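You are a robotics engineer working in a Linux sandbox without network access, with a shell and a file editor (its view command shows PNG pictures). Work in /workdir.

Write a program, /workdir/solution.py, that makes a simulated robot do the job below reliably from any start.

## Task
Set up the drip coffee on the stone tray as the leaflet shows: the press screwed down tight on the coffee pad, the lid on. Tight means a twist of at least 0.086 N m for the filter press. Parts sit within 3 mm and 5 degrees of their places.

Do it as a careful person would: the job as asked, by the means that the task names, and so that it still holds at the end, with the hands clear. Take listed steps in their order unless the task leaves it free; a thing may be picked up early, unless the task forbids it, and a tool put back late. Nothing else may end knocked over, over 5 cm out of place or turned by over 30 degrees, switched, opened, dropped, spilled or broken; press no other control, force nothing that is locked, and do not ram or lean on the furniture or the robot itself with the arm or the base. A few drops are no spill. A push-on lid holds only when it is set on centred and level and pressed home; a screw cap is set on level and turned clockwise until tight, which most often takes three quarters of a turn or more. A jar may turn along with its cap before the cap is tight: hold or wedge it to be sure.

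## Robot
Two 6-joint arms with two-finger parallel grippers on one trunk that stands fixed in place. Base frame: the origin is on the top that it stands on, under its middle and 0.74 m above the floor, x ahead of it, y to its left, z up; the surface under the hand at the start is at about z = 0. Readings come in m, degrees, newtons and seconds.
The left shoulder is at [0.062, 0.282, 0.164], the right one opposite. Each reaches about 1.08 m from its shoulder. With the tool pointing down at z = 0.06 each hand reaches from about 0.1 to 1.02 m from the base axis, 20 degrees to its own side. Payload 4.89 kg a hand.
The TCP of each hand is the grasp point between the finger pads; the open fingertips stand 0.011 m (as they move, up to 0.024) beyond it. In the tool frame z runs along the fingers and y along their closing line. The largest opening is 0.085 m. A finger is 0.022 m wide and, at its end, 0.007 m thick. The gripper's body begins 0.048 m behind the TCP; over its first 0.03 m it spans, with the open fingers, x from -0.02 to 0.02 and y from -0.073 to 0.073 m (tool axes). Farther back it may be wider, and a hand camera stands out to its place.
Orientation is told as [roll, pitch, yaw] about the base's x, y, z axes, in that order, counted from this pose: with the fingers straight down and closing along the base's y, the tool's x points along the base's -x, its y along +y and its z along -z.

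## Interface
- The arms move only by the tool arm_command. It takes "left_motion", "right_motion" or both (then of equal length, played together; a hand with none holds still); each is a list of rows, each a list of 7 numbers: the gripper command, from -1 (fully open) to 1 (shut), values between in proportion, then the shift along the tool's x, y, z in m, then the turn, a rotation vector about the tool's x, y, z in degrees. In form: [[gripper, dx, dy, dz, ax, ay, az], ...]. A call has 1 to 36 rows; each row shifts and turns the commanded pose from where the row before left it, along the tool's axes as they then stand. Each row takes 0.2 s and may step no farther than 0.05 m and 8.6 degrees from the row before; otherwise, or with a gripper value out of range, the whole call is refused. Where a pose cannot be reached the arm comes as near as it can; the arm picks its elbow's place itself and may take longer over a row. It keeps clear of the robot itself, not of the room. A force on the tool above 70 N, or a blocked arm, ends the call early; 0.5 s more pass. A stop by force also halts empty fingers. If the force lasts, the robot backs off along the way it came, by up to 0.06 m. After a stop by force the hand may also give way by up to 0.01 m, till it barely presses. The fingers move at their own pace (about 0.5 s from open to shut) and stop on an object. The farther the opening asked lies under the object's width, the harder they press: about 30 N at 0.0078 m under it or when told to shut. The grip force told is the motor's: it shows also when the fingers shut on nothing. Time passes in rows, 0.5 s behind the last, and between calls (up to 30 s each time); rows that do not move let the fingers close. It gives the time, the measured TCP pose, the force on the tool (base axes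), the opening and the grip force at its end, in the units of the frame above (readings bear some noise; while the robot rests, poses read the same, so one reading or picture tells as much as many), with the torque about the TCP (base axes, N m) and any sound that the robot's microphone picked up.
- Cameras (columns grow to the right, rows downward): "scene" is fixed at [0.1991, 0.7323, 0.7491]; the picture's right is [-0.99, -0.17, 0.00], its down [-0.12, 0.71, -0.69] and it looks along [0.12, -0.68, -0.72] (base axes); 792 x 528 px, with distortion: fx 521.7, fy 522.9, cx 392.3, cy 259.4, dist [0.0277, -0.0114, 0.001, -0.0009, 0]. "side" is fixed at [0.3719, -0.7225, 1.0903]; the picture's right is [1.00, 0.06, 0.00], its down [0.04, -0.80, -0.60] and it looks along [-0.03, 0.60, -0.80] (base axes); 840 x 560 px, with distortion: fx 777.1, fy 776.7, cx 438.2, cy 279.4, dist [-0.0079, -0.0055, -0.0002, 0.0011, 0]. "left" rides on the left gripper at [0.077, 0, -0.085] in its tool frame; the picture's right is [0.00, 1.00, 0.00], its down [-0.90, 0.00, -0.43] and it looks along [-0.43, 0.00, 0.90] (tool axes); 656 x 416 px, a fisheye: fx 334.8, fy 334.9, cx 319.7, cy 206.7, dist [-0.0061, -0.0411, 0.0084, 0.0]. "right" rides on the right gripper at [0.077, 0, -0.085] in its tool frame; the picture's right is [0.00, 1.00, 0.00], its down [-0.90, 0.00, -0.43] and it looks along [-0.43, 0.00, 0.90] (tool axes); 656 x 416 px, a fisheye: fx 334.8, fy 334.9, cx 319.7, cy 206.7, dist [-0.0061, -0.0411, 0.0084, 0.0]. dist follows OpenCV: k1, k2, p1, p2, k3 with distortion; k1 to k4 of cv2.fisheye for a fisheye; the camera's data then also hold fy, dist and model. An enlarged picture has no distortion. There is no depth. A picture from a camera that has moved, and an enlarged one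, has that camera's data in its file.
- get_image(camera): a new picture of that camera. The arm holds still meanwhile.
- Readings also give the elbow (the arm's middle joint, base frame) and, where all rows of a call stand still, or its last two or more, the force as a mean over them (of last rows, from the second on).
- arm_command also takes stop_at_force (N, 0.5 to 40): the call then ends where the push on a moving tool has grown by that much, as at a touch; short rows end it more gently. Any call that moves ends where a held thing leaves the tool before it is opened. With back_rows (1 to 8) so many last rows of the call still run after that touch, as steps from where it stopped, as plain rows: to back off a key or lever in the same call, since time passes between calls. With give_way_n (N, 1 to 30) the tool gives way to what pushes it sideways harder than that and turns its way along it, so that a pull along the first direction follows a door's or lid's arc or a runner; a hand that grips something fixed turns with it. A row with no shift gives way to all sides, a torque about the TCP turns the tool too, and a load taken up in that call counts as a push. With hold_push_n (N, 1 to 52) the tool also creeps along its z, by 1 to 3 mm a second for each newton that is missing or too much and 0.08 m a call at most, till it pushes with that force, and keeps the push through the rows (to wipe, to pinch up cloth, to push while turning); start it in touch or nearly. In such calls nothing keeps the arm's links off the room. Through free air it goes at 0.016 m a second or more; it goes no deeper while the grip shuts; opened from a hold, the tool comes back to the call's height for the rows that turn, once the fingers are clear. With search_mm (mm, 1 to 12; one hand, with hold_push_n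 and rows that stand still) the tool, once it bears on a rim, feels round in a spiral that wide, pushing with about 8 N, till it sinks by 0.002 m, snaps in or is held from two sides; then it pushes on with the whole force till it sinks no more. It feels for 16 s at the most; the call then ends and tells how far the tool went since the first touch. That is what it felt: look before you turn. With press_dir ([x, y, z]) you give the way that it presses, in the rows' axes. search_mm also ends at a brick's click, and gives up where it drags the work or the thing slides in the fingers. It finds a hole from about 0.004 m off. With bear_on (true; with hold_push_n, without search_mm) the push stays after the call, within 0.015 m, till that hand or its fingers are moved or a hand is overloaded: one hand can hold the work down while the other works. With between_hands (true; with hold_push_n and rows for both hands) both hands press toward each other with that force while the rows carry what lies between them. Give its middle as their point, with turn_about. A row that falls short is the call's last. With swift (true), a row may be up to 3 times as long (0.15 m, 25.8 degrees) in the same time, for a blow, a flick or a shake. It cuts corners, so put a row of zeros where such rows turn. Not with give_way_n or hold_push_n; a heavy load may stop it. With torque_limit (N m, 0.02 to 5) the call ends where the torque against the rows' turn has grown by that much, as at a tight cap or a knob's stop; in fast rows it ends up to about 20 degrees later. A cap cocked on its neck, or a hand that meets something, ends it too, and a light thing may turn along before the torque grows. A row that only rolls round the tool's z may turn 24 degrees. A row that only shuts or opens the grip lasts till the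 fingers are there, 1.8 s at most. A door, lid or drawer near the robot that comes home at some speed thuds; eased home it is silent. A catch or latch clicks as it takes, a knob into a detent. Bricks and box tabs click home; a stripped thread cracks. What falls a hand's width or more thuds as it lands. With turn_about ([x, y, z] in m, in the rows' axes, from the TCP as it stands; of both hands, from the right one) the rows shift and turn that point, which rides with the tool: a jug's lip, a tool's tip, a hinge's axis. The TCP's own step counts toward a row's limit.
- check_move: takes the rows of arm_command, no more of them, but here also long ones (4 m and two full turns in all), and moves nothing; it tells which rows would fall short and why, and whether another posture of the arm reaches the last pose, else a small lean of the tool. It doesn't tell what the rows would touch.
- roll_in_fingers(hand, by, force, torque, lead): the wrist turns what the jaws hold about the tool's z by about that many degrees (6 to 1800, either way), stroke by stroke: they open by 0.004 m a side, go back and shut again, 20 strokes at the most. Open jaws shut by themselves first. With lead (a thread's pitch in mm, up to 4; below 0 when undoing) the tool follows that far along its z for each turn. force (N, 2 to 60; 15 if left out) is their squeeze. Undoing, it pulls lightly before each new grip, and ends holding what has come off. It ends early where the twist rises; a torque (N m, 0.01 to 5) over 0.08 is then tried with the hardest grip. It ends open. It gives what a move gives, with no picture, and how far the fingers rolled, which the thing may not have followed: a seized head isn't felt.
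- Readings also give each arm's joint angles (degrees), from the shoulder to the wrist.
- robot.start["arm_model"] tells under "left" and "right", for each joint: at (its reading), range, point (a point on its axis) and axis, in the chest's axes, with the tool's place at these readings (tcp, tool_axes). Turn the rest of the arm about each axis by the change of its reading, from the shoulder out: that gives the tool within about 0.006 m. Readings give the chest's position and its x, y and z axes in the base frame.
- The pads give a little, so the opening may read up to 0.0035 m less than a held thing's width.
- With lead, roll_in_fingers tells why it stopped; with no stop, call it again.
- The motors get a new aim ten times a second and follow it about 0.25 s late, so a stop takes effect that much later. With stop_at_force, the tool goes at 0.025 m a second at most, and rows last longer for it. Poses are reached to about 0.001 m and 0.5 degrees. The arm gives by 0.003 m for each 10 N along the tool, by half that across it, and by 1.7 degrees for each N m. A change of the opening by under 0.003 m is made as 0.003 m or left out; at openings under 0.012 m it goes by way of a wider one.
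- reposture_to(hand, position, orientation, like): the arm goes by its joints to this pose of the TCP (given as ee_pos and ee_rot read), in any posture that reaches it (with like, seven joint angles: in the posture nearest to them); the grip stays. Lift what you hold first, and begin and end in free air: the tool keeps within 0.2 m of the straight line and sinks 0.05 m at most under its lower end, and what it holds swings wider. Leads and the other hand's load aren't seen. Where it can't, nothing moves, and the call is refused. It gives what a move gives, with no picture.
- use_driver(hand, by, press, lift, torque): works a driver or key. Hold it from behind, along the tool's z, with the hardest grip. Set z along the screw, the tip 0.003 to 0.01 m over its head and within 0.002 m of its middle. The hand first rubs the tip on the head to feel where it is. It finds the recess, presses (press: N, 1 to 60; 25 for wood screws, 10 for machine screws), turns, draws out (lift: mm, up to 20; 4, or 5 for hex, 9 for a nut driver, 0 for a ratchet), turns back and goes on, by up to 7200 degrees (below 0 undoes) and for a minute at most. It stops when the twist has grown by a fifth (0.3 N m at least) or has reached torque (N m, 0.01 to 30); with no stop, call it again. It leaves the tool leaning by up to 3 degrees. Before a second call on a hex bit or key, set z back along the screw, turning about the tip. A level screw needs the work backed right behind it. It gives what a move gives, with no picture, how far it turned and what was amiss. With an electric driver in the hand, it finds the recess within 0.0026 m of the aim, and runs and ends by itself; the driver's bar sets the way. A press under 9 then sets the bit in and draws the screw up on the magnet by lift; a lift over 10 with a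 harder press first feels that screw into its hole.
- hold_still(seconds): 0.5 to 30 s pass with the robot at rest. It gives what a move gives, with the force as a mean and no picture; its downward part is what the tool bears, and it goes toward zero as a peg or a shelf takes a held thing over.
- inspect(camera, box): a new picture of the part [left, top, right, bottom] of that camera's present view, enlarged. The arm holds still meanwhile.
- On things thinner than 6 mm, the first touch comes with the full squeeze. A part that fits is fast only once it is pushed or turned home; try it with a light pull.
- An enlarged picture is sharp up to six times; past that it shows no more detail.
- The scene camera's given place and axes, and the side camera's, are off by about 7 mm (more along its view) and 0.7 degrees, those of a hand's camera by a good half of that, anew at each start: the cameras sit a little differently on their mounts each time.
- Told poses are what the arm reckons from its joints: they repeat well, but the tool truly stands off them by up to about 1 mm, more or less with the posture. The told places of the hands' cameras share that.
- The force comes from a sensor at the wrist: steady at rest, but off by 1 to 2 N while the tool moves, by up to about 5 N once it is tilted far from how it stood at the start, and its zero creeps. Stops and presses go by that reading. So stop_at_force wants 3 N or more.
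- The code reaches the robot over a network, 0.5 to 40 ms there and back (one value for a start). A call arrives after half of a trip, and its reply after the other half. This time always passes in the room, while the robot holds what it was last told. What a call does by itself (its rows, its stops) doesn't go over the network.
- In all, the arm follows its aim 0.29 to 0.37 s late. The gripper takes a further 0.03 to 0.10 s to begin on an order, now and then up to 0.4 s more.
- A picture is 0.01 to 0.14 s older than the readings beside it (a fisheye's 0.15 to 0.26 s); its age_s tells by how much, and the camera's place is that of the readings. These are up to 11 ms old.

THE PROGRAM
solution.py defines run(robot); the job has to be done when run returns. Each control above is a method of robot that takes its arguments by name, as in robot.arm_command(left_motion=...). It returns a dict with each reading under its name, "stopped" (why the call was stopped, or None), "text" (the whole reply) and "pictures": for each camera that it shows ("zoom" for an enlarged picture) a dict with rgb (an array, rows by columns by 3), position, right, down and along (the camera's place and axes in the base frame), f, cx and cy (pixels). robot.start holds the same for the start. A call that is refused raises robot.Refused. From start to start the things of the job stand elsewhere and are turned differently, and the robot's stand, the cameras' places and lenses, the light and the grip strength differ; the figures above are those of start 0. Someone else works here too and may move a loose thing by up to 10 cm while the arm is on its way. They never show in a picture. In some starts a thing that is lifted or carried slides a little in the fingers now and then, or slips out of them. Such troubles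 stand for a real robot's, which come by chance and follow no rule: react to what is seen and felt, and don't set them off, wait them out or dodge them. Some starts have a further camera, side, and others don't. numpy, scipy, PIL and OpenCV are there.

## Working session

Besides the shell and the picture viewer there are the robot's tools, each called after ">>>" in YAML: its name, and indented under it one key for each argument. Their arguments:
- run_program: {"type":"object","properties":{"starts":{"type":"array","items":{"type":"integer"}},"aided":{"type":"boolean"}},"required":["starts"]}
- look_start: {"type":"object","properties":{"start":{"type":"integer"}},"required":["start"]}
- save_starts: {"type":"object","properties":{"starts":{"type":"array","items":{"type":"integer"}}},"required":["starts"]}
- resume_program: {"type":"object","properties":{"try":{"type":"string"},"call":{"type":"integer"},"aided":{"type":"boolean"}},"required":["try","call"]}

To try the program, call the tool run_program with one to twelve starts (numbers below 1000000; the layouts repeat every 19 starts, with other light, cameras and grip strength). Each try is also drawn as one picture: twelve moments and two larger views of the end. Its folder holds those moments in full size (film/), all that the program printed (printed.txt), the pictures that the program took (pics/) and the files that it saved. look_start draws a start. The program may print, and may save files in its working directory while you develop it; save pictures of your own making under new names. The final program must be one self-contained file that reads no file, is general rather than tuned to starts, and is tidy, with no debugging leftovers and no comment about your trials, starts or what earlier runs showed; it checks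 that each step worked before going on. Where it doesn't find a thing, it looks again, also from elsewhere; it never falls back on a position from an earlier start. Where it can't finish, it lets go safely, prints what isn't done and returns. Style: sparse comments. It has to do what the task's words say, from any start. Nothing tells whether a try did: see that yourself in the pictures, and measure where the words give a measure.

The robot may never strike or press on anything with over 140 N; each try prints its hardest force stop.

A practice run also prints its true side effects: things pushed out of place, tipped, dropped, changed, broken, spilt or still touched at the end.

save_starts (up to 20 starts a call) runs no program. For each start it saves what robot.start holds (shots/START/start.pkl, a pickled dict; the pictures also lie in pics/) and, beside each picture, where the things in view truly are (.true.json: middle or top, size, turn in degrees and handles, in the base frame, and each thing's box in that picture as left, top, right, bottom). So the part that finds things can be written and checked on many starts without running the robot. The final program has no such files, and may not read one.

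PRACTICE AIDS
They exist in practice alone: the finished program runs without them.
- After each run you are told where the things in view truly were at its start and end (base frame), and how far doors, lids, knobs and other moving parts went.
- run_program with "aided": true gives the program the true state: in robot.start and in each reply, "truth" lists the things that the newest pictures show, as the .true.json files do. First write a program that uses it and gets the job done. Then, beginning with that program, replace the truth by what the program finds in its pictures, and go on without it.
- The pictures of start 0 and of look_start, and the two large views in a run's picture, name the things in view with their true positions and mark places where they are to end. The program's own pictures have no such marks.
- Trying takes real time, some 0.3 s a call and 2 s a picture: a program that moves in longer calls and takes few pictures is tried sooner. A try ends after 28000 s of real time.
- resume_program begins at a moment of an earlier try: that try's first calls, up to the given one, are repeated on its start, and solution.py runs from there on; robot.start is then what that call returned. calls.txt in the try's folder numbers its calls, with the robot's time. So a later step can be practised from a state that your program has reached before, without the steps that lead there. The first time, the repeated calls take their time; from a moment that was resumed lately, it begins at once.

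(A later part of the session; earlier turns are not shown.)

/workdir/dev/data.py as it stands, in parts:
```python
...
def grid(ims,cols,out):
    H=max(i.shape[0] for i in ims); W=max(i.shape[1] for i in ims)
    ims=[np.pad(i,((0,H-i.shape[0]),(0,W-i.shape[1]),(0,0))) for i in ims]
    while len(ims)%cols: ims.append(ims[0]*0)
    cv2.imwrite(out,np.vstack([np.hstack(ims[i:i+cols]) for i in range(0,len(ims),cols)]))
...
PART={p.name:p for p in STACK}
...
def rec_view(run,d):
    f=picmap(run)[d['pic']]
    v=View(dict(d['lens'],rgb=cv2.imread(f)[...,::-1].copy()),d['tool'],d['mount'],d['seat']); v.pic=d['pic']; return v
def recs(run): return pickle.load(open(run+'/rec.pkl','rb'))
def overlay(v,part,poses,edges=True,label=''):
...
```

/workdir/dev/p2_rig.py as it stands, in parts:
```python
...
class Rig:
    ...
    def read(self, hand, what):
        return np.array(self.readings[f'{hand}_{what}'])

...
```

>>> run_program:
  starts: [18,3]
  aided: true

```text
start 18: the program ran to its end; ended at 1436 s after 1121 calls; force stops 0; side effects: ph cup is still touched; picture: runs/015_start18/film.png
truly, at the start (base frame, m): stone tray middle [0.341, 0.186, 0.01], turned -90.0 degrees; warming bowl middle [0.176, 0.251, 0.025], turned 146.0 degrees; coffee glass middle [0.401, -0.097, 0.043], turned -17.0 degrees; filter plate middle [0.372, 0.502, 0.009], turned 72.0 degrees; filter chamber middle [0.15, 0.084, 0.029], turned -32.0 degrees; coffee pad middle [0.462, 0.21, 0.007], turned 162.0 degrees; filter lid middle [0.29, -0.128, 0.019], turned -115.0 degrees; filter press middle [0.3, -0.028, 0.023], turned 35.0 degrees; leaflet middle [0.639, 0.223, 0.133], turned -93.0 degrees
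truly, at the end (base frame, m): stone tray middle [0.341, 0.186, 0.01], turned -90.0 degrees; warming bowl middle [0.34, 0.188, 0.039], turned 153.0 degrees; coffee glass middle [0.337, 0.19, 0.068], turned 4.0 degrees; filter plate middle [0.337, 0.189, 0.112], turned -5.0 degrees; filter chamber middle [0.337, 0.19, 0.134], turned 18.0 degrees; coffee pad middle [0.336, 0.19, 0.122], turned 79.0 degrees; filter lid middle [0.29, -0.128, 0.019], turned -115.0 degrees; filter press middle [0.337, 0.19, 0.152], turned -58.0 degrees; leaflet middle [0.639, 0.223, 0.133], turned -93.0 degrees
the press does not go down into its place
the press does not go down into its place
the left arm stopped: it fell short; not done: lid
Traceback (most recent call last):
  File "solution.py", line 1368, in run
    try: _run(_Robot(robot))
         ~~~~^^^^^^^^^^^^^^^
  File "solution.py", line 1293, in run
    job.planner.park(hand)
    ~~~~~~~~~~~~~~~~^^^^^^
  File "solution.py", line 813, in park
    raise Trouble(f'the {hand} arm has no clear way back')
<run_path>.Trouble: the left arm has no clear way back

start 3: the program ran to its end; ended at 678 s after 548 calls; force stops 0; side effects: none; picture: runs/015_start3/film.png
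truly, at the start (base frame, m): stone tray middle [0.335, 0.016, 0.01], turned -78.0 degrees; warming bowl middle [0.354, 0.246, 0.025], turned -109.0 degrees; coffee glass middle [0.143, -0.063, 0.043], turned -176.0 degrees; filter plate middle [0.441, 0.407, 0.009], turned -102.0 degrees; filter chamber middle [0.269, -0.229, 0.029], turned -110.0 degrees; coffee pad middle [0.481, -0.066, 0.007], turned -73.0 degrees; filter lid middle [0.466, -0.147, 0.019], turned 83.0 degrees; filter press middle [0.193, 0.058, 0.023], turned 46.0 degrees; leaflet middle [0.635, 0.014, 0.133], turned -92.0 degrees
truly, at the end (base frame, m): stone tray middle [0.335, 0.016, 0.01], turned -78.0 degrees; warming bowl middle [0.335, 0.017, 0.039], turned -127.0 degrees; coffee glass middle [0.333, 0.017, 0.068], turned -148.0 degrees; filter plate middle [0.334, 0.017, 0.112], turned -161.0 degrees; filter chamber middle [0.261, -0.25, 0.03], turned -144.0 degrees; coffee pad middle [0.481, -0.066, 0.007], turned -73.0 degrees; filter lid middle [0.466, -0.147, 0.019], turned 83.0 degrees; filter press middle [0.193, 0.058, 0.023], turned 46.0 degrees
the chamber is not between the fingers
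the part slipped out of the left hand
the chamber was not found; not done: chamber, pad, press, lid
```

```bash
cd /workdir; cut -c1-210 runs/015_start18/log.txt | grep -v "grasps\|^.\{13\}     " | sed 's/guess.*//' | head -150
```

```text
[ 38   48.8] spot 8 views; leaflet (543.3 224.7 0.0 y-2.3 t0.0)
[ 62   82.4] mount [-0.0042  0.0003  0.008   0.0942 -0.0169  0.1505] [0.3401 0.1852] miss 0.45 6 true(341 186 0 y-90 t0)
[ 88  114.2] mount [-0.      0.0016 -0.0001  0.1396 -0.0435  0.0583] [0.34   0.1867] miss 0.21 6 true(341 186 0 y-90 t0)
[ 88  114.2] spot 8 views; leaflet (543.3 224.7 0.0 y-2.3 t0.0)
[ 93  124.0] look approach #93 l bowl (176.5 248.4 0.7 y0.0 t0.3) [0.48] true(176 251 0 y146 t0) 
[ 98  130.1] look pick_up #98 l bowl (176.5 248.6 0.2 y-0.0 t0.2) [0.47] true(176 251 0 y146 t0) 
[ 99  131.4] grip l 0.0000 -> 0.0036 F30.2 f[0.1 0.4 0.6] cpu0.0
[103  136.8] look check_load #103 l bowl (173.4 249.2 105.0 y0.0 t1.3) [0.38] true(174 251 104 y145 t1) 
[103  136.8] pick_up  cpu1.5
[109  143.5] look set_down #109 l tray (340.6 185.2 -0.3 y-90.0 t0.6) [0.99] true(341 186 0 y-90 t0) 
[112  147.2] look check_load #112 l bowl (340.8 185.6 32.4 y10.2 t0.2) [0.46] true(341 187 32 y155 t0) 
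[115  151.4]    STOP stopped in row 4 (left hand): the force on the tool changed by as much as was asked; the commanded pose now li [[-0.3, 0.5, 1.2]]
[117  154.6] set_down  cpu0.9
[121  157.1] look look_down #121 l bowl (340.7 185.7 14.5 y10.0 t0.3) [0.46] true(341 187 14 y155 t0) 
[121  157.1] fault bowl 0.27 target (340.4 185.3 13.7 y-90.0 t0.0) cpu0.0
[126  162.6] look approach #126 l glass (400.3 -99.5 -0.5 y-0.0 t1.4) [0.84] true(401 -97 0 y-17 t0) 
[131  168.5] look pick_up #131 l glass (400.0 -100.2 -1.0 y-0.0 t1.9) [0.7] true(401 -97 0 y-17 t0) 
[132  170.1] grip l 0.0560 -> 0.0624 F26.2 f[0.1 1.1 0.6] cpu0.0
[136  175.5] look check_load #136 l glass (399.8 -99.1 103.8 y-0.0 t1.8) [0.68] true(401 -95 105 y-17 t0) 
[136  175.5] pick_up  cpu1.4
[141  182.9] look set_down #141 l bowl (340.7 186.4 14.7 y10.0 t0.4) [0.41] true(341 187 14 y155 t0) 
[144  186.2] look check_load #144 l glass (340.0 185.9 76.1 y30.1 t0.3) [0.62] true(340 188 76 y13 t2) 
[149  195.4] set_down  cpu0.7
[153  197.6] look look_down #153 l glass (339.9 187.2 24.7 y30.0 t1.4) [0.94] true(340 190 25 y13 t0) 
[153  197.6] fault glass 1.24 target (340.6 185.7 25.7 y-90.0 t0.0) cpu0.0
[158  201.0] look approach #158 l glass (339.9 187.2 24.1 y30.0 t1.4) [0.86] true(340 190 25 y13 t0) 
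[163  206.9] look pick_up #163 l glass (340.0 186.5 23.7 y30.0 t1.9) [0.76] true(340 190 25 y13 t0) 
[164  208.3] grip l 0.0560 -> 0.0624 F26.5 f[-0.4  0.6  2.8] cpu0.0
[168  213.3] look check_load #168 l glass (339.3 186.8 104.4 y30.0 t1.8) [0.66] true(339 190 105 y13 t0) 
[168  213.3] pick_up  cpu1.4
[172  216.4] look set_down #172 l bowl (340.8 186.3 14.7 y10.0 t0.3) [0.46] true(341 187 14 y155 t0) 
[175  219.7] look check_load #175 l glass (341.2 185.6 75.9 y29.9 t0.1) [0.63] true(341 188 76 y13 t2) 
[180  228.5] set_down  cpu0.6
[184  230.6] look look_down #184 l glass (340.1 186.9 24.9 y30.0 t1.4) [0.94] true(340 190 25 y13 t0) 
[184  230.6] fault glass 1.06 target (340.5 185.8 25.7 y-90.0 t0.0) cpu0.0
[189  234.0] look approach #189 l glass (340.3 186.9 24.4 y30.0 t1.4) [0.88] true(340 190 25 y13 t0) 
[194  239.8] look pick_up #194 l glass (340.3 186.2 23.9 y30.0 t1.9) [0.78] true(340 190 25 y13 t0) 
[195  241.9] grip l 0.0560 -> 0.0624 F26.4 f[0.1 0.5 0.2] cpu0.0
[199  246.9] look check_load #199 l glass (339.6 186.4 103.9 y30.0 t1.8) [0.64] true(340 190 105 y13 t0) 
[199  246.9] pick_up  cpu1.4
[203  250.0] look set_down #203 l bowl (341.1 186.2 14.9 y10.0 t0.4) [0.45] true(341 187 14 y155 t0) 
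[206  253.3] look check_load #206 l glass (340.5 185.5 76.3 y30.0 t0.0) [0.63] true(341 188 77 y13 t2) 
[210  261.4] set_down  cpu0.7
[214  263.6] look look_down #214 l glass (340.8 185.9 24.4 y30.0 t1.4) [0.94] true(341 189 25 y12 t0) 
[214  263.6] fault glass 0.72 target (340.6 185.7 25.9 y-90.0 t0.0) cpu0.0
[219  267.0] look approach #219 l glass (340.7 185.8 24.4 y30.0 t1.4) [0.87] true(341 189 25 y12 t0) 
[224  272.9] look pick_up #224 l glass (340.8 185.2 23.7 y30.0 t1.9) [0.77] true(341 189 25 y12 t0) 
[226  275.4] grip l 0.0560 -> 0.0624 F26.4 f[-0.5 -0.1  0.3] cpu0.0
[230  280.3] look check_load #230 l glass (339.8 185.4 103.8 y30.0 t1.7) [0.64] true(340 189 105 y12 t0) 
[230  280.3] pick_up  cpu1.4
[234  283.5] look set_down #234 l bowl (341.0 186.2 14.9 y10.0 t0.4) [0.44] true(341 187 14 y155 t0) 
[237  286.8] look check_load #237 l glass (341.3 185.3 76.9 y30.0 t0.1) [0.62] true(341 188 77 y12 t2) 
[240  292.5]    STOP stopped in row 4 (left hand): the force on the tool changed by as much as was asked; the commanded pose now li [[-0.4, 0.5, -0.3]]
[242  295.9] set_down  cpu0.7
[246  298.0] look look_down #246 l glass (340.5 186.4 24.4 y30.0 t1.4) [0.95] true(340 189 25 y12 t0) 
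[246  298.0] fault glass 0.90 target (340.5 185.7 25.9 y-90.0 t0.0) cpu0.0
[251  301.4] look approach #251 l glass (340.5 186.5 24.3 y30.0 t1.4) [0.88] true(340 189 25 y12 t0) 
[255  306.4] look pick_up #255 l glass (340.7 185.6 23.8 y30.0 t1.9) [0.77] true(340 189 25 y12 t0) 
[256  308.8] grip l 0.0560 -> 0.0624 F26.0 f[-0.3  0.2  0.5] cpu0.0
[260  313.7] look check_load #260 l glass (340.4 185.7 103.4 y30.0 t1.8) [0.62] true(340 189 105 y12 t0) 
[260  313.7] pick_up  cpu1.4
[264  316.9] look set_down #264 l bowl (340.9 186.3 14.8 y10.0 t0.2) [0.46] true(341 187 14 y155 t0) 
[267  320.2] look check_load #267 l glass (340.1 187.4 76.6 y29.9 t1.3) [0.52] true(340 188 77 y12 t2) 
[272  329.1] set_down  cpu0.6
[276  331.3] look look_down #276 l glass (340.9 185.2 24.7 y30.0 t1.4) [0.95] true(341 188 25 y12 t0) 
[276  331.3] fault glass 0.44 target (340.5 185.8 25.8 y-90.0 t0.0) cpu0.0
[281  337.2] look approach #281 l plate (371.1 500.8 -0.3 y-0.0 t0.1) [1.0] true(372 502 0 y72 t0) 
[286  344.5] look pick_up #286 l plate (371.0 500.7 -0.4 y-0.0 t0.1) [0.73] true(372 502 0 y72 t0) 
[287  345.9] grip l 0.0000 -> 0.0040 F30.6 f[-0.5  0.   0.6] cpu0.0
[291  351.3] look check_load #291 l plate (369.4 500.1 104.9 y-0.0 t0.1) [0.75] true(370 501 105 y74 t0) 
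[291  351.3] pick_up  cpu1.8
[295  355.9] look set_down #295 l glass (340.4 186.4 23.8 y30.0 t0.7) [0.99] true(341 188 25 y12 t0) 
[298  359.7] look check_load #298 l plate (340.9 187.4 121.4 y-70.1 t0.1) [0.77] true(342 188 121 y4 t0) 
[301  364.3]    STOP stopped in row 5 (left hand): the force on the tool changed by as much as was asked; the commanded pose now li [[-0.2, 0.3, 0.8]]
[303  367.2] set_down  cpu1.0
[307  369.6] look look_down #307 l plate (341.0 185.8 102.7 y-70.0 t0.1) [0.93] true(341 187 103 y4 t0) 
[307  369.6] fault plate 0.32 target (340.6 186.7 101.8 y-90.0 t0.0) cpu0.0
[311  375.6] check_tray (340.4 185.3 -0.3 y-89.5 t0.0)true(341 186 0 y-90 t0) cpu0.1
[316  381.1] look approach #316 l chamber (149.8 83.3 -0.0 y-32.3 t0.2) [1.0] true(150 84 0 y-32 t0) 
[320  384.6] look approach #320 l chamber (150.0 83.1 -0.0 y-31.2 t0.2) [1.0] true(150 84 0 y-32 t0) 
[325  390.7] look pick_up #325 l chamber (149.9 83.7 -0.3 y-31.5 t0.2) [1.0] true(150 84 0 y-32 t0) 
[327  393.6] grip l 0.0540 -> 0.0592 F19.4 f[0.2 0.  0.3] cpu0.0
[331  399.0] look check_load #331 l chamber (150.1 83.9 104.7 y-30.9 t0.2) [0.98] true(150 85 105 y-32 t0) 
[331  399.0] pick_up  cpu1.4
[337  407.8] look set_down #337 l plate (341.3 186.0 102.7 y-70.0 t0.4) [0.92] true(341 187 103 y4 t0) 
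[340  411.4] look check_load #340 l chamber (340.4 186.7 132.1 y89.6 t0.1) [0.97] true(341 188 132 y90 t0) 
[343  416.3]    STOP stopped in row 4 (left hand): the force on the tool changed by as much as was asked; the commanded pose now li [[-0.1, 0.1, -0.1]]
[345  419.6] set_down  cpu1.0
[349  421.8] look look_down #349 l chamber (341.6 186.0 104.9 y90.9 t0.0) [1.0] true(342 187 105 y91 t0) 
[349  421.8] fault chamber 0.28 target (340.8 185.7 104.7 y-89.5 t0.0) cpu0.0
[355  430.1] look approach #355 l pad (461.4 208.7 -0.2 y0.0 t0.4) [0.95] true(462 210 0 y162 t0) 
[360  437.2] look pick_up #360 l pad (461.6 208.9 -0.3 y0.0 t0.2) [0.98] true(462 210 0 y162 t0) 
[362  439.4] grip l 0.0470 -> 0.0508 F18.5 f[ 0.  -0.1  0.3] cpu0.0
[366  444.8] look check_load #366 l pad (462.0 209.3 105.2 y-0.1 t0.3) [0.98] true(462 210 106 y162 t1) 
[366  444.8] pick_up  cpu1.0
[371  450.1] look set_down #371 l chamber (341.2 185.4 105.1 y91.2 t0.4) [0.88] true(342 187 105 y91 t0) 
[374  453.8] look check_load #374 l pad (341.7 185.6 175.7 y-9.4 t0.3) [0.97] true(342 186 176 y153 t0) 
[379  460.6] set_down  cpu1.0
[383  463.1] look look_down #383 l pad (340.8 184.8 114.8 y-9.5 t3.4) [0.94] true(342 186 116 y151 t0) 
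[383  463.1] fault pad 0.67 target (341.6 185.6 115.1 y-89.5 t0.0) cpu0.0
[388  468.3] look approach #388 l press (300.3 -29.4 -2.4 y33.6 t0.0) [0.94] true(300 -28 0 y35 t0) 
[392  471.8] look approach #392 l press (300.1 -28.5 -2.8 y35.2 t0.4) [0.96] true(300 -28 0 y35 t0) 
[397  478.0] look pick_up #397 l press (298.9 -29.4 0.8 y35.0 t0.4) [0.83] true(300 -28 0 y35 t0) 
[399  480.4] grip l 0.0000 -> 0.0068 F34.0 f[-0.7  0.2  2.1] cpu0.0
[403  485.7] look check_load #403 l press (297.8 -28.7 108.3 y33.6 t1.0) [0.72] true(299 -28 108 y35 t0) 
[403  485.7] pick_up  cpu1.3
[409  493.9] look set_down #409 l chamber (342.1 185.8 105.0 y91.1 t0.3) [0.87] true(342 187 105 y91 t0) 
[412  497.6] look check_load #412 l press (343.4 187.5 172.5 y69.1 t0.8) [0.74] true(343 187 174 y72 t1) 
[415  499.7] look check_load #415 l press (342.0 186.2 175.1 y72.5 t0.5) [0.74] true(342 186 177 y73 t1) 
[417  503.3]    STOP stopped in row 8 (left hand): the force on the tool changed by as much as was asked; the commanded pose now li [[0.0, 0.0, 0.0]]
[420  506.2] look check_load #420 l press (340.7 183.5 177.3 y71.9 t0.8) [0.74] true(342 186 177 y71 t0) 
[423  508.6] look check_load #423 l press (341.9 186.5 175.4 y68.9 t0.4) [0.74] true(343 188 175 y70 t1) 
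[425  512.2]    STOP stopped in row 9 (left hand): the force on the tool changed by as much as was asked; the commanded pose now li [[-0.2, 0.7, -0.4]]
[425  512.2] set_down TROUBLE the press does not go down into its place
[431  521.7] look check_load #431 l press (399.1 -30.0 175.7 y41.4 t1.7) [0.71] true(401 -28 174 y41 t1) 
[434  532.3]    STOP stopped in row 5 (left hand): the force on the tool changed by as much as was asked; the commanded pose now li [[-0.3, 0.1, 0.6]]
[436  535.4] set_down  cpu0.3
[436  535.4] put_aside  cpu0.3
[437  536.3] recover  cpu0.3
[442  540.0] look approach #442 l press (402.3 -28.3 -2.2 y39.6 t0.3) [0.94] true(402 -28 0 y39 t0) 
[447  546.0] look pick_up #447 l press (400.9 -29.4 1.0 y38.7 t0.4) [0.82] true(402 -28 0 y39 t0) 
[449  548.5] grip l 0.0000 -> 0.0068 F33.4 f[-0.2  0.6  3.1] cpu0.0
[453  553.9] look check_load #453 l press (400.3 -28.9 107.1 y38.9 t0.4) [0.68] true(401 -28 106 y40 t0) 
[453  553.9] pick_up  cpu1.0
[458  560.5] look set_down #458 l chamber (342.2 185.8 105.1 y91.3 t0.2) [0.88] true(342 187 105 y91 t0) 
[461  564.2] look check_load #461 l press (342.8 186.2 175.0 y48.6 t2.3) [0.74] true(344 188 174 y51 t0) 
[464  566.5] look check_load #464 l press (341.8 186.0 174.8 y49.8 t0.1) [0.74] true(344 188 173 y53 t2) 
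[466  570.0]    STOP stopped in row 8 (left hand): the force on the tool changed by as much as was asked; the commanded pose now li [[-0.3, 0.0, 1.0]]
[469  572.7] look check_load #469 l press (341.9 186.3 175.0 y62.0 t0.5) [0.74] true(344 188 173 y54 t2) 
[472  575.4] look check_load #472 l press (342.2 185.7 173.9 y42.5 t1.5) [0.74] true(344 188 172 y42 t2) 
[472  575.4] set_down TROUBLE the press does not go down into its place
[478  583.6] look check_load #478 l press (399.0 -30.5 174.8 y20.1 t2.3) [0.72] true(401 -29 174 y20 t2) 
[481  594.6]    STOP stopped in row 5 (left hand): the force on the tool changed by as much as was asked; the commanded pose now li [[-0.1, -0.4, 0.9]]
[483  597.8] set_down  cpu0.3
[483  597.8] put_aside  cpu0.3
[484  598.7] recover  cpu0.3
[489  602.1] look approach #489 l press (400.5 -29.6 -1.9 y22.5 t2.3) [0.92] true(401 -29 0 y20 t0) 
[494  608.2] look pick_up #494 l press (400.3 -29.8 -1.0 y28.7 t2.8) [0.83] true(401 -29 0 y20 t0) 
[496  610.3] grip l 0.0000 -> 0.0068 F33.7 f[-0.3  0.3  1.1] cpu0.0
[500  615.7] look check_load #500 l press (399.2 -29.0 107.8 y18.0 t1.2) [0.75] true(400 -28 107 y22 t0) 
[500  615.7] pick_up  cpu0.7
[505  622.2] look set_down #505 l chamber (342.9 186.1 105.2 y91.1 t0.1) [0.9] true(343 187 105 y91 t0) 
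[508  625.9] look check_load #508 l press (342.1 185.4 175.7 y32.7 t0.7) [0.75] true(343 187 174 y35 t1) 
[511  631.2]    STOP stopped in row 5 (left hand): the force on the tool changed by as much as was asked; the commanded pose now li [[0.2, -0.1, 1.5]]
[513  634.4] set_down  cpu1.0
[517  636.9] look look_down #517 l press (345.1 186.6 130.1 y32.4 t0.2) [1.0] true(345 188 132 y32 t0) 
[517  636.9] fault press 0.77 target (342.9 186.2 132.2 y-89.5 t0.0) cpu0.0
[517  636.9] holds 17 left z=[ 0.0197 -0.9998 -0.    ] x=[ 0. -0.  1.] low -105 cpu0.2
[524  651.9] grip l 0.0500 -> 0.0592 F33.5 f[ 0.3  1.5 -1.3] cpu0.0
[528  658.1] look look_down #528 r press (341.7 185.4 130.1 y32.1 t0.8) [1.0] true(342 186 132 y30 t0) 
```

View /workdir/runs/015_start18/film.png

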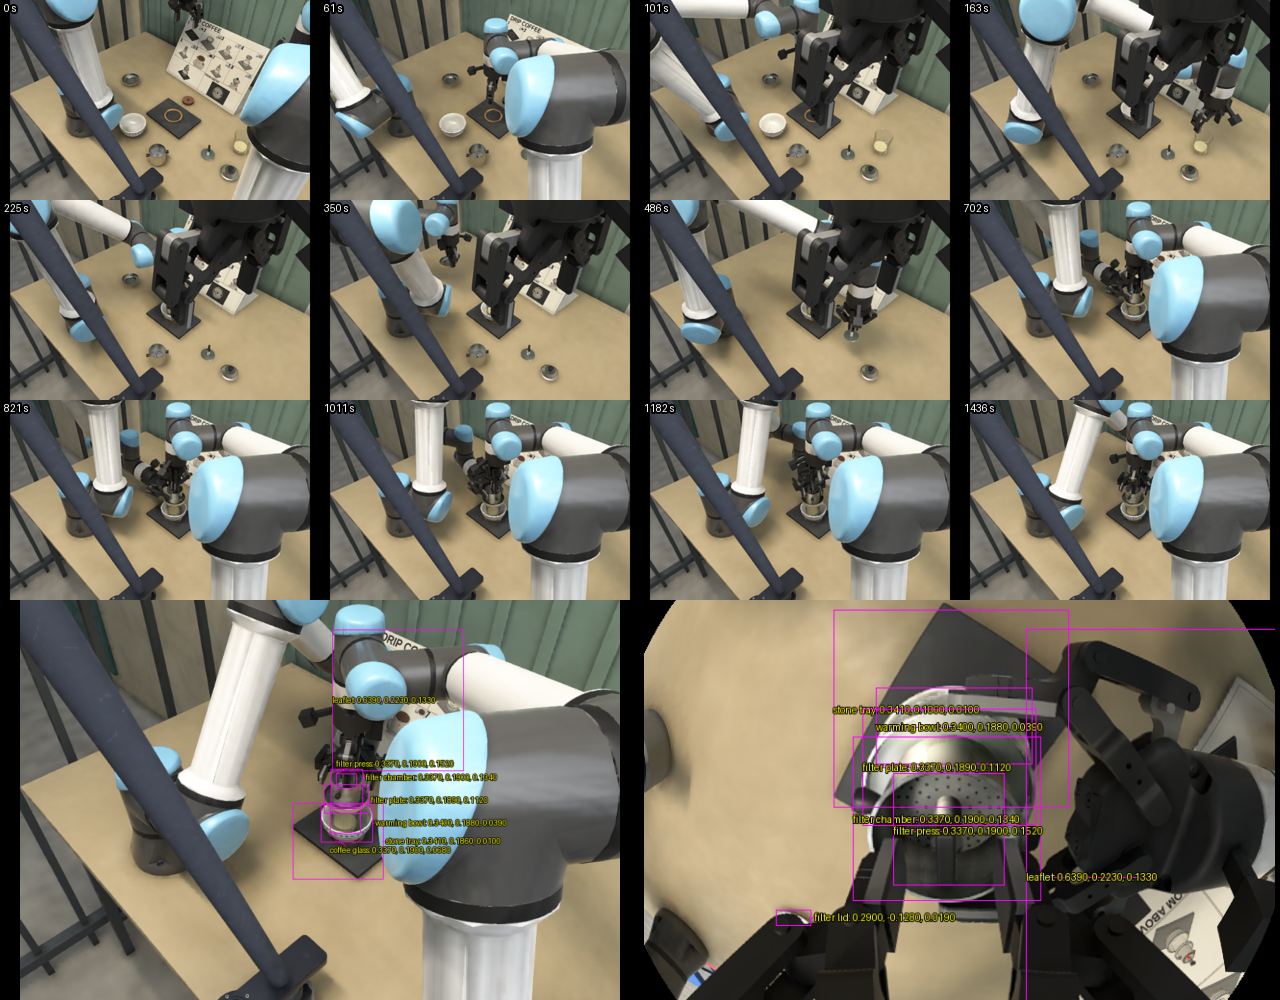

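```bash
cd /workdir && ls -l --time-style=full-iso runs/015_start*/{solution.py,log.txt,film.png} | cut -c30-; sed -n '/^\[528/,$p' runs/015_start18/log.txt | sed 's/np.float64//g;s/stopped in row//;s/array//g' | cut -c1-170 | awk 'NR<45 || NR%22==0' | head -75
```

```text
736 1970-01-01 00:00:00.000000000 +0000 runs/015_start18/film.png
763 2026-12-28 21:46:56.410103389 +0000 runs/015_start18/log.txt
813 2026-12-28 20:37:42.049813104 +0000 runs/015_start18/solution.py
528 1970-01-01 00:00:00.000000000 +0000 runs/015_start3/film.png
214 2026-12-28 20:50:17.485979161 +0000 runs/015_start3/log.txt
813 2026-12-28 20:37:40.661309267 +0000 runs/015_start3/solution.py
[528  658.1] look look_down #528 r press (341.7 185.4 130.1 y32.1 t0.8) [1.0] true(342 186 132 y30 t0) guess (345.1 186.7 130.1 y32.4 t0.0) cpu0.2
[533  665.5]    rest [(-0.04, [0.5, 1.1, -1.1], 0.1449, -76.7), (0.01, [0.0, -0.6, -0.5], 0.1883, 32.2)]
[534  666.6] grip r 0.0000 -> 0.0072 F33.3 f[ 0.2  0.  -0.5] cpu0.0
[536  674.4]    rest [(-0.08, [0.9, 1.3, -1.3], 0.1449, -79.0), (0.04, [-0.4, 0.0, 3.0], 0.1879, -105.4)]
[539  682.8]    rest [(-0.07, [0.5, 1.5, -1.1], 0.1449, -76.8), (0.0, [-0.8, -0.2, -0.2], 0.1881, 74.8)]
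[540  683.9] grip r 0.0000 -> 0.0068 F33.7 f[-0.4 -0.3  0.4] cpu0.0
[542  693.3]    rest [(-0.11, [0.2, 0.7, -0.9], 0.1449, -46.9), (0.04, [0.6, 0.7, 2.6], 0.1877, -105.4)]
[545  701.8]    rest [(-0.11, [0.9, 1.0, -1.0], 0.1449, -78.4), (0.0, [0.0, 0.3, -0.3], 0.1876, 74.5)]
[546  703.1] grip r 0.0000 -> 0.0068 F33.9 f[ 0.5  0.2 -0.1] cpu0.0
[548  712.9]    rest [(-0.11, [-1.1, -0.6, -0.9], 0.145, 8.3), (0.03, [1.9, 2.2, 1.8], 0.187, -105.4)]
[551  722.2]    rest [(-0.07, [0.7, 1.3, -0.8], 0.1449, -81.8), (0.02, [0.4, 0.0, -0.4], 0.1869, 74.8)]
[552  723.5] grip r 0.0000 -> 0.0068 F33.4 f[ 1.5  0.  -0.2] cpu0.0
[554  732.9]    rest [(-0.15, [0.0, 0.2, -0.9], 0.1449, -25.5), (0.02, [0.5, 0.8, 2.5], 0.1865, -105.2)]
[557  741.4]    rest [(-0.12, [1.1, 1.2, -0.6], 0.1449, -81.2), (0.02, [0.6, -0.6, -0.4], 0.1871, 74.9)]
[558  742.4] grip r 0.0000 -> 0.0068 F34.0 f[ 1.1 -0.5  0.6] cpu0.0
[560  751.8]    rest [(-0.08, [-0.2, 0.4, -0.6], 0.1449, -36.3), (0.02, [0.3, 0.1, 2.6], 0.1867, -105.3)]
[563  760.3]    rest [(-0.08, [0.8, 1.2, -0.7], 0.1449, -82.8), (0.02, [0.1, -0.4, 0.1], 0.1866, 74.5)]
[564  761.6] grip r 0.0000 -> 0.0068 F33.8 f[ 0.6 -0.2 -0.1] cpu0.0
[566  771.0]    rest [(-0.11, [0.3, 0.6, -1.0], 0.1449, -59.6), (0.04, [0.9, 0.2, 2.3], 0.1862, -105.2)]
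[569  779.5]    rest [(-0.1, [0.9, 1.3, -0.8], 0.1449, -84.6), (0.02, [0.6, -0.1, -1.2], 0.1863, 74.6)]
[570  780.5] grip r 0.0000 -> 0.0068 F34.2 f[ 1.4 -0.4 -0.4] cpu0.0
[571  783.0]    STOP  10 (right hand): the torque grew by the amount asked; the commanded pose is now the measured on [[0.1, -1.5, 0.9]]
[572  784.5]    rest [(0.01, [-0.1, -0.3, 1.2], 0.145, -57.8), (-0.08, [1.0, 1.1, -0.4], 0.1863, 36.4)]
[573  785.5]    STOP  3 (right hand): the torque grew by the amount asked; the commanded pose is now the measured one [[0.0, -1.6, 1.4]]
[574  787.0]    rest [(-0.08, [1.2, 2.6, -1.0], 0.1449, -75.5), (0.07, [-1.0, -1.1, 1.1], 0.1863, 34.2)]
[575  787.9]    STOP  2 (right hand): the torque grew by the amount asked; the commanded pose is now the measured one [[0.7, 0.2, 0.0]]
[576  789.4]    rest [(0.07, [0.4, -0.3, 1.4], 0.145, -70.1), (-0.13, [1.4, 1.1, 0.1], 0.1863, 33.1)]
[577  790.3]    STOP  2 (right hand): the torque grew by the amount asked; the commanded pose is now the measured one [[0.5, -1.0, -0.4]]
[578  791.8]    rest [(0.01, [0.8, 0.7, -0.2], 0.145, -57.7), (-0.08, [0.5, 0.0, -0.7], 0.1863, 32.3)]
[579  792.7]    STOP  2 (right hand): the torque grew by the amount asked; the commanded pose is now the measured one [[0.2, 0.2, 0.0]]
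[580  794.2]    rest [(-0.02, [0.7, 2.5, -1.0], 0.145, -59.7), (-0.01, [0.1, -1.2, 0.5], 0.1862, 31.3)]
[581  795.1]    STOP  2 (right hand): the torque grew by the amount asked; the commanded pose is now the measured one [[1.0, 0.4, -0.7]]
[582  796.6]    rest [(0.12, [0.1, -0.7, 1.1], 0.145, -54.7), (-0.2, [0.8, 0.9, -0.6], 0.1862, 30.4)]
[583  797.5]    STOP  2 (right hand): the torque grew by the amount asked; the commanded pose is now the measured one [[0.6, 0.1, 0.4]]
[584  799.0]    rest [(0.17, [-0.2, 1.1, -0.6], 0.145, -58.1), (-0.14, [-0.1, -0.7, 0.8], 0.1862, 29.4)]
[585  799.9]    STOP  3 (right hand): the torque grew by the amount asked; the commanded pose is now the measured one [[1.8, 0.5, 0.3]]
[586  801.5]    rest [(0.13, [0.3, 2.4, -0.8], 0.1449, -56.8), (-0.14, [0.6, -1.0, 1.4], 0.1862, 27.9)]
[587  802.4]    STOP  3 (right hand): the torque grew by the amount asked; the commanded pose is now the measured one [[1.5, 0.5, 0.0]]
[588  803.9]    rest [(0.19, [0.3, 1.7, -0.4], 0.1449, -58.5), (-0.26, [1.4, -0.9, -0.2], 0.1861, 26.0)]
[589  804.9]    STOP  3 (right hand): the torque grew by the amount asked; the commanded pose is now the measured one [[1.0, 0.0, -0.5]]
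[590  806.4]    rest [(0.27, [0.4, 0.5, 0.3], 0.1449, -49.9), (-0.36, [0.8, 0.6, -0.8], 0.1861, 23.8)]
[591  807.4]    STOP  3 (right hand): the torque grew by the amount asked; the commanded pose is now the measured one [[0.7, 0.5, -0.1]]
[592  808.9]    rest [(0.25, [0.3, 1.3, -0.9], 0.1449, -47.1), (-0.38, [0.9, 0.0, 0.6], 0.1861, 21.6)]
[593  809.9]    STOP  3 (right hand): the torque grew by the amount asked; the commanded pose is now the measured one [[0.9, 0.6, 0.0]]
[615  836.8]    STOP  2 (right hand): the torque grew by the amount asked; the commanded pose is now the measured one [[0.2, -0.4, 1.0]]
[637  862.8]    STOP  2 (right hand): the torque grew by the amount asked; the commanded pose is now the measured one [[0.6, -0.3, 0.4]]
[659  889.0]    STOP  1 (right hand): the torque grew by the amount asked; the commanded pose is now the measured one [[0.7, 0.1, 0.6]]
[681  915.0]    STOP  2 (right hand): the torque grew by the amount asked; the commanded pose is now the measured one [[0.1, -0.5, 0.0]]
[703  941.2]    STOP  2 (right hand): the torque grew by the amount asked; the commanded pose is now the measured one [[0.2, 0.1, 0.3]]
[725  967.3]    STOP  2 (right hand): the torque grew by the amount asked; the commanded pose is now the measured one [[0.3, -0.8, 0.4]]
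[747  993.2]    STOP  2 (right hand): the torque grew by the amount asked; the commanded pose is now the measured one [[-0.5, 0.6, 0.2]]
[769 1019.1]    STOP  2 (right hand): the torque grew by the amount asked; the commanded pose is now the measured one [[0.2, 0.4, 0.8]]
[791 1045.3]    STOP  2 (right hand): the torque grew by the amount asked; the commanded pose is now the measured one [[0.9, 0.1, -0.1]]
[813 1071.4]    STOP  1 (right hand): the torque grew by the amount asked; the commanded pose is now the measured one [[0.5, -0.2, -0.1]]
[835 1097.7]    STOP  1 (right hand): the torque grew by the amount asked; the commanded pose is now the measured one [[0.3, -0.5, 0.3]]
[857 1123.8]    STOP  1 (right hand): the torque grew by the amount asked; the commanded pose is now the measured one [[0.1, 0.0, -0.1]]
[879 1149.9]    STOP  1 (right hand): the torque grew by the amount asked; the commanded pose is now the measured one [[1.0, -0.7, 0.1]]
[901 1176.1]    STOP  1 (right hand): the torque grew by the amount asked; the commanded pose is now the measured one [[0.1, 0.3, 0.1]]
[923 1202.0]    STOP  2 (right hand): the torque grew by the amount asked; the commanded pose is now the measured one [[0.2, 0.2, 0.2]]
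[945 1228.3]    STOP  2 (right hand): the torque grew by the amount asked; the commanded pose is now the measured one [[0.2, -0.2, -0.9]]
[967 1254.2]    STOP  2 (right hand): the torque grew by the amount asked; the commanded pose is now the measured one [[0.3, 0.0, -0.5]]
[989 1280.5]    STOP  1 (right hand): the torque grew by the amount asked; the commanded pose is now the measured one [[0.2, -0.1, 0.1]]
[1011 1306.5]    STOP  2 (right hand): the torque grew by the amount asked; the commanded pose is now the measured one [[0.3, 0.0, 0.3]]
[1033 1332.6]    STOP  1 (right hand): the torque grew by the amount asked; the commanded pose is now the measured one [[-0.3, 0.4, -0.9]]
[1055 1358.9]    STOP  1 (right hand): the torque grew by the amount asked; the commanded pose is now the measured one [[0.3, 0.2, -0.5]]
[1077 1384.9]    STOP  2 (right hand): the torque grew by the amount asked; the commanded pose is now the measured one [[0.3, 0.5, -0.2]]
[1099 1411.2]    STOP  1 (right hand): the torque grew by the amount asked; the commanded pose is now the measured one [[-0.4, 0.8, -0.1]]
    ~~~~~~~~~~~~~~~~^^^^^^
```

```bash
cd /workdir && cut -c1-210 runs/015_start3/log.txt | grep -v "grasps\|^.\{13\}     " | sed 's/guess.*//' | grep -v "pick_up  \|set_down  " | cut -c1-130 | awk 'NR<16 || NR>48'
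```

```text
[ 38   50.3] spot 8 views; leaflet (540.0 12.6 0.0 y-2.1 t0.0)
[ 62   84.8] mount [-0.0022  0.0001  0.0069  0.1647  0.2805  0.0797] [0.3357 0.0168] miss 0.41 6 true(335 16 0 y-78 t0)
[ 88  117.0] mount [ 0.0039  0.0006 -0.0015  0.3612 -0.4288  0.1354] [0.3353 0.0159] miss 0.27 6 true(335 16 0 y-78 t0)
[ 88  117.0] spot 8 views; leaflet (540.0 12.6 0.0 y-2.1 t0.0)
[ 93  127.4] look approach #93 l bowl (355.2 245.4 0.7 y-0.0 t0.5) [0.53] true(354 246 0 y-109 t0) 
[ 98  133.7] look pick_up #98 l bowl (355.6 246.0 0.3 y-0.0 t0.0) [0.49] true(354 246 0 y-109 t0) 
[ 99  135.0] grip l 0.0000 -> 0.0043 F29.9 f[-1.2 -0.4  0.4] cpu0.0
[103  140.4] look check_load #103 l bowl (354.8 246.4 104.7 y-0.0 t1.5) [0.44] true(354 246 103 y-110 t1) 
[109  147.9] look set_down #109 l tray (335.9 16.6 -0.3 y-77.5 t0.4) [0.98] true(335 16 0 y-78 t0) 
[112  151.6] look check_load #112 l bowl (336.1 17.5 31.6 y-17.8 t0.1) [0.44] true(335 17 31 y-127 t0) 
[115  156.5]    STOP stopped in row 5 (left hand): the force on the tool changed by as much as was asked; the commanded pose now l
[121  162.0] look look_down #121 l bowl (335.4 17.2 14.8 y-17.5 t0.3) [0.44] true(335 17 14 y-127 t0) 
[121  162.0] fault bowl 0.36 target (335.9 16.8 13.7 y-77.5 t0.0) cpu0.0
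[126  167.1] look approach #126 l glass (141.9 -63.3 -0.5 y-0.0 t1.4) [0.86] true(143 -63 0 y-176 t0) 
[131  172.9] look pick_up #131 l glass (141.5 -64.1 -1.0 y-0.0 t1.9) [0.69] true(143 -63 0 y-176 t0) 
[259  312.7] grip l 0.0560 -> 0.0621 F26.2 f[-1.1 -0.1  0. ] cpu0.0
[263  317.7] look check_load #263 l glass (337.2 17.7 103.3 y22.5 t1.9) [0.56] true(338 19 105 y-149 t0) 
[267  320.9] look set_down #267 l bowl (335.7 17.7 14.9 y-17.5 t0.1) [0.45] true(335 17 14 y-127 t0) 
[270  324.1] look check_load #270 l glass (335.6 16.6 77.7 y22.5 t0.3) [0.58] true(336 18 77 y-149 t2) 
[273  330.2]    STOP stopped in row 5 (left hand): the force on the tool changed by as much as was asked; the commanded pose now l
[279  335.8] look look_down #279 l glass (336.0 18.4 24.8 y22.5 t1.4) [0.92] true(337 20 25 y-148 t0) 
[279  335.8] fault glass 1.06 target (335.8 17.3 25.9 y-77.5 t0.0) cpu0.0
[284  339.1] look approach #284 l glass (336.2 18.5 24.4 y22.5 t1.4) [0.87] true(337 20 25 y-148 t0) 
[289  345.0] look pick_up #289 l glass (336.0 17.5 23.8 y22.5 t1.9) [0.7] true(337 20 25 y-148 t0) 
[291  348.1] grip l 0.0560 -> 0.0616 F18.9 f[-0.4  0.1  0.2] cpu0.0
[295  353.2] look check_load #295 l glass (338.0 20.8 104.3 y22.5 t0.3) [0.56] true(337 19 105 y-148 t0) 
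[299  356.3] look set_down #299 l bowl (335.7 17.7 15.2 y-17.5 t0.1) [0.43] true(335 17 14 y-127 t0) 
[302  359.6] look check_load #302 l glass (336.5 16.2 76.3 y22.5 t0.8) [0.56] true(335 16 77 y-148 t1) 
[311  370.8] look look_down #311 l glass (334.5 15.4 24.1 y22.5 t1.3) [0.93] true(335 16 25 y-147 t0) 
[311  370.8] fault glass 0.71 target (335.8 17.2 26.2 y-77.5 t0.0) cpu0.0
[316  377.7] look approach #316 l plate (441.3 407.2 -0.5 y-0.0 t0.2) [0.98] true(441 407 0 y-102 t0) 
[321  385.1] look pick_up #321 l plate (442.0 407.5 -0.3 y-0.0 t0.1) [0.73] true(441 407 0 y-102 t0) 
[323  387.4] grip l 0.0000 -> 0.0041 F29.4 f[-0.2  0.3  0.5] cpu0.0
[327  392.8] look check_load #327 l plate (443.4 409.5 105.0 y0.1 t0.2) [0.75] true(442 409 105 y-102 t0) 
[331  399.0] look set_down #331 l glass (335.2 16.3 23.9 y22.5 t0.7) [0.99] true(335 16 25 y-147 t0) 
[334  402.8] look check_load #334 l plate (334.8 17.9 122.9 y-57.7 t0.4) [0.77] true(334 17 123 y-160 t1) 
[337  407.3]    STOP stopped in row 5 (left hand): the force on the tool changed by as much as was asked; the commanded pose now l
[343  412.6] look look_down #343 l plate (332.5 18.9 102.6 y-57.5 t0.1) [0.9] true(332 18 103 y-160 t0) 
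[343  412.6] fault plate 1.23 target (335.7 17.0 101.9 y-77.5 t0.0) cpu0.0
[348  416.8] look approach #348 l plate (332.6 18.8 102.5 y-57.5 t0.1) [0.92] true(332 18 103 y-160 t0) 
[352  421.3] look pick_up #352 l plate (332.8 18.8 102.7 y-57.5 t0.1) [0.7] true(332 18 103 y-160 t0) 
[353  422.6] grip l 0.0000 -> 0.0041 F28.9 f[-0.6 -0.2  0.6] cpu0.0
[357  427.0] look check_load #357 l plate (334.2 18.8 157.5 y-57.5 t0.1) [0.77] true(334 18 157 y-161 t0) 
[361  430.2] look set_down #361 l glass (333.6 17.6 23.7 y22.5 t0.7) [0.96] true(333 17 25 y-148 t0) 
[364  433.9] look check_load #364 l plate (334.3 17.8 122.2 y-57.5 t0.3) [0.75] true(334 17 122 y-161 t0) 
[367  438.2]    STOP stopped in row 4 (left hand): the force on the tool changed by as much as was asked; the commanded pose now l
[373  443.7] look look_down #373 l plate (334.5 18.2 102.6 y-57.5 t0.2) [0.91] true(334 17 103 y-161 t0) 
[373  443.7] fault plate 0.31 target (334.3 18.2 101.7 y-77.5 t0.0) cpu0.0
[377  449.4] check_tray (335.9 16.8 -0.3 y-77.5 t0.0)true(335 16 0 y-78 t0) cpu0.1
[382  455.0] look approach #382 l chamber (268.8 -227.7 0.2 y71.8 t0.1) [0.99] true(269 -229 0 y-110 t0) 
[386  459.4] look approach #386 l chamber (268.9 -227.6 -0.1 y70.5 t0.3) [0.99] true(269 -229 0 y-110 t0) 
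[391  465.6] look pick_up #391 l chamber None [0.04] true(320 -298 0 y-109 t0) 
[391  465.6] pick_up TROUBLE the chamber is not between the fingers
[395  477.1] recover  cpu0.0
[399  482.6] check_tray (335.9 16.8 -0.3 y-77.5 t0.0)true(335 16 0 y-78 t0) cpu0.1
[404  488.2] look approach #404 l chamber None [0.04] true(320 -298 0 y-109 t0) 
[404  488.2] bring no way left (335.2 -256.5 290.1 y-60.8 t25.5) cpu0.0
[412  500.4] spot 2 views; leaflet (540.0 12.6 0.0 y-2.1 t0.0)
[412  500.4] search  cpu0.4
[416  504.6] look approach #416 l chamber (319.9 -296.7 0.3 y72.3 t0.4) [1.0] true(320 -298 0 y-109 t0) 
[420  509.4] look approach #420 l chamber (320.3 -296.9 -0.0 y71.1 t0.3) [1.0] true(320 -298 0 y-109 t0) 
[425  515.5] look pick_up #425 l chamber (320.3 -296.6 -0.2 y71.8 t0.2) [1.0] true(320 -298 0 y-109 t0) 
[426  517.6] grip l 0.0540 -> 0.0591 F19.2 f[-1.8  1.2  4. ] cpu0.0
[428  521.5]    STOP stopped in row 9 (left hand): the held thing left the tool; the commanded pose is now the measured one [[-1.4
[428  521.5] pick_up TROUBLE the part slipped out of the left hand
[431  528.3] recover  cpu0.0
[435  532.7] check_tray (335.9 16.8 -0.3 y-78.0 t0.0)true(335 16 0 y-78 t0) cpu0.1
[440  538.3] look approach #440 l chamber None [0.08] true(261 -250 -1 y-144 t90) 
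[440  538.3] bring no way left (386.7 -324.9 290.1 y-60.0 t25.5) cpu0.0
[444  541.6] bring no way left (259.1 -381.7 290.1 y-130.0 t25.5) cpu0.0
[444  541.6] spot 1 views; leaflet (540.0 12.6 0.0 y-2.1 t0.0)
[478  584.3] spot 8 views; leaflet (540.0 12.6 0.0 y-2.1 t0.0)
[512  627.4] spot 8 views; leaflet (540.0 12.6 0.0 y-2.1 t0.0)
[546  671.0] spot 8 views; leaflet (540.0 12.6 0.0 y-2.1 t0.0)
[546  671.0] search TROUBLE the chamber was not found
[546  671.0] pick_up TROUBLE the chamber was not found
[548  677.6] end cpu 55.699850351
```

```bash
cd /workdir
cat > /tmp/t6.py <<'P'
exec(open('/workdir/dev/data.py').read())
run='/workdir/runs/015_start18'
want=[126,131,144,153,295,388,397,412,517]
ims=[overlay(rec_view(run,r['view']),PART[r['part']],[],True,f"{r['view']['pic']} {r['kind']} {r['part']}")[60:600,60:600] for r in recs(run) if 'view' in r and r['view']['pic'] in want]
grid(ims,3,'v/a.png')
P
python3 /tmp/t6.py
```

```text
(no output)
```

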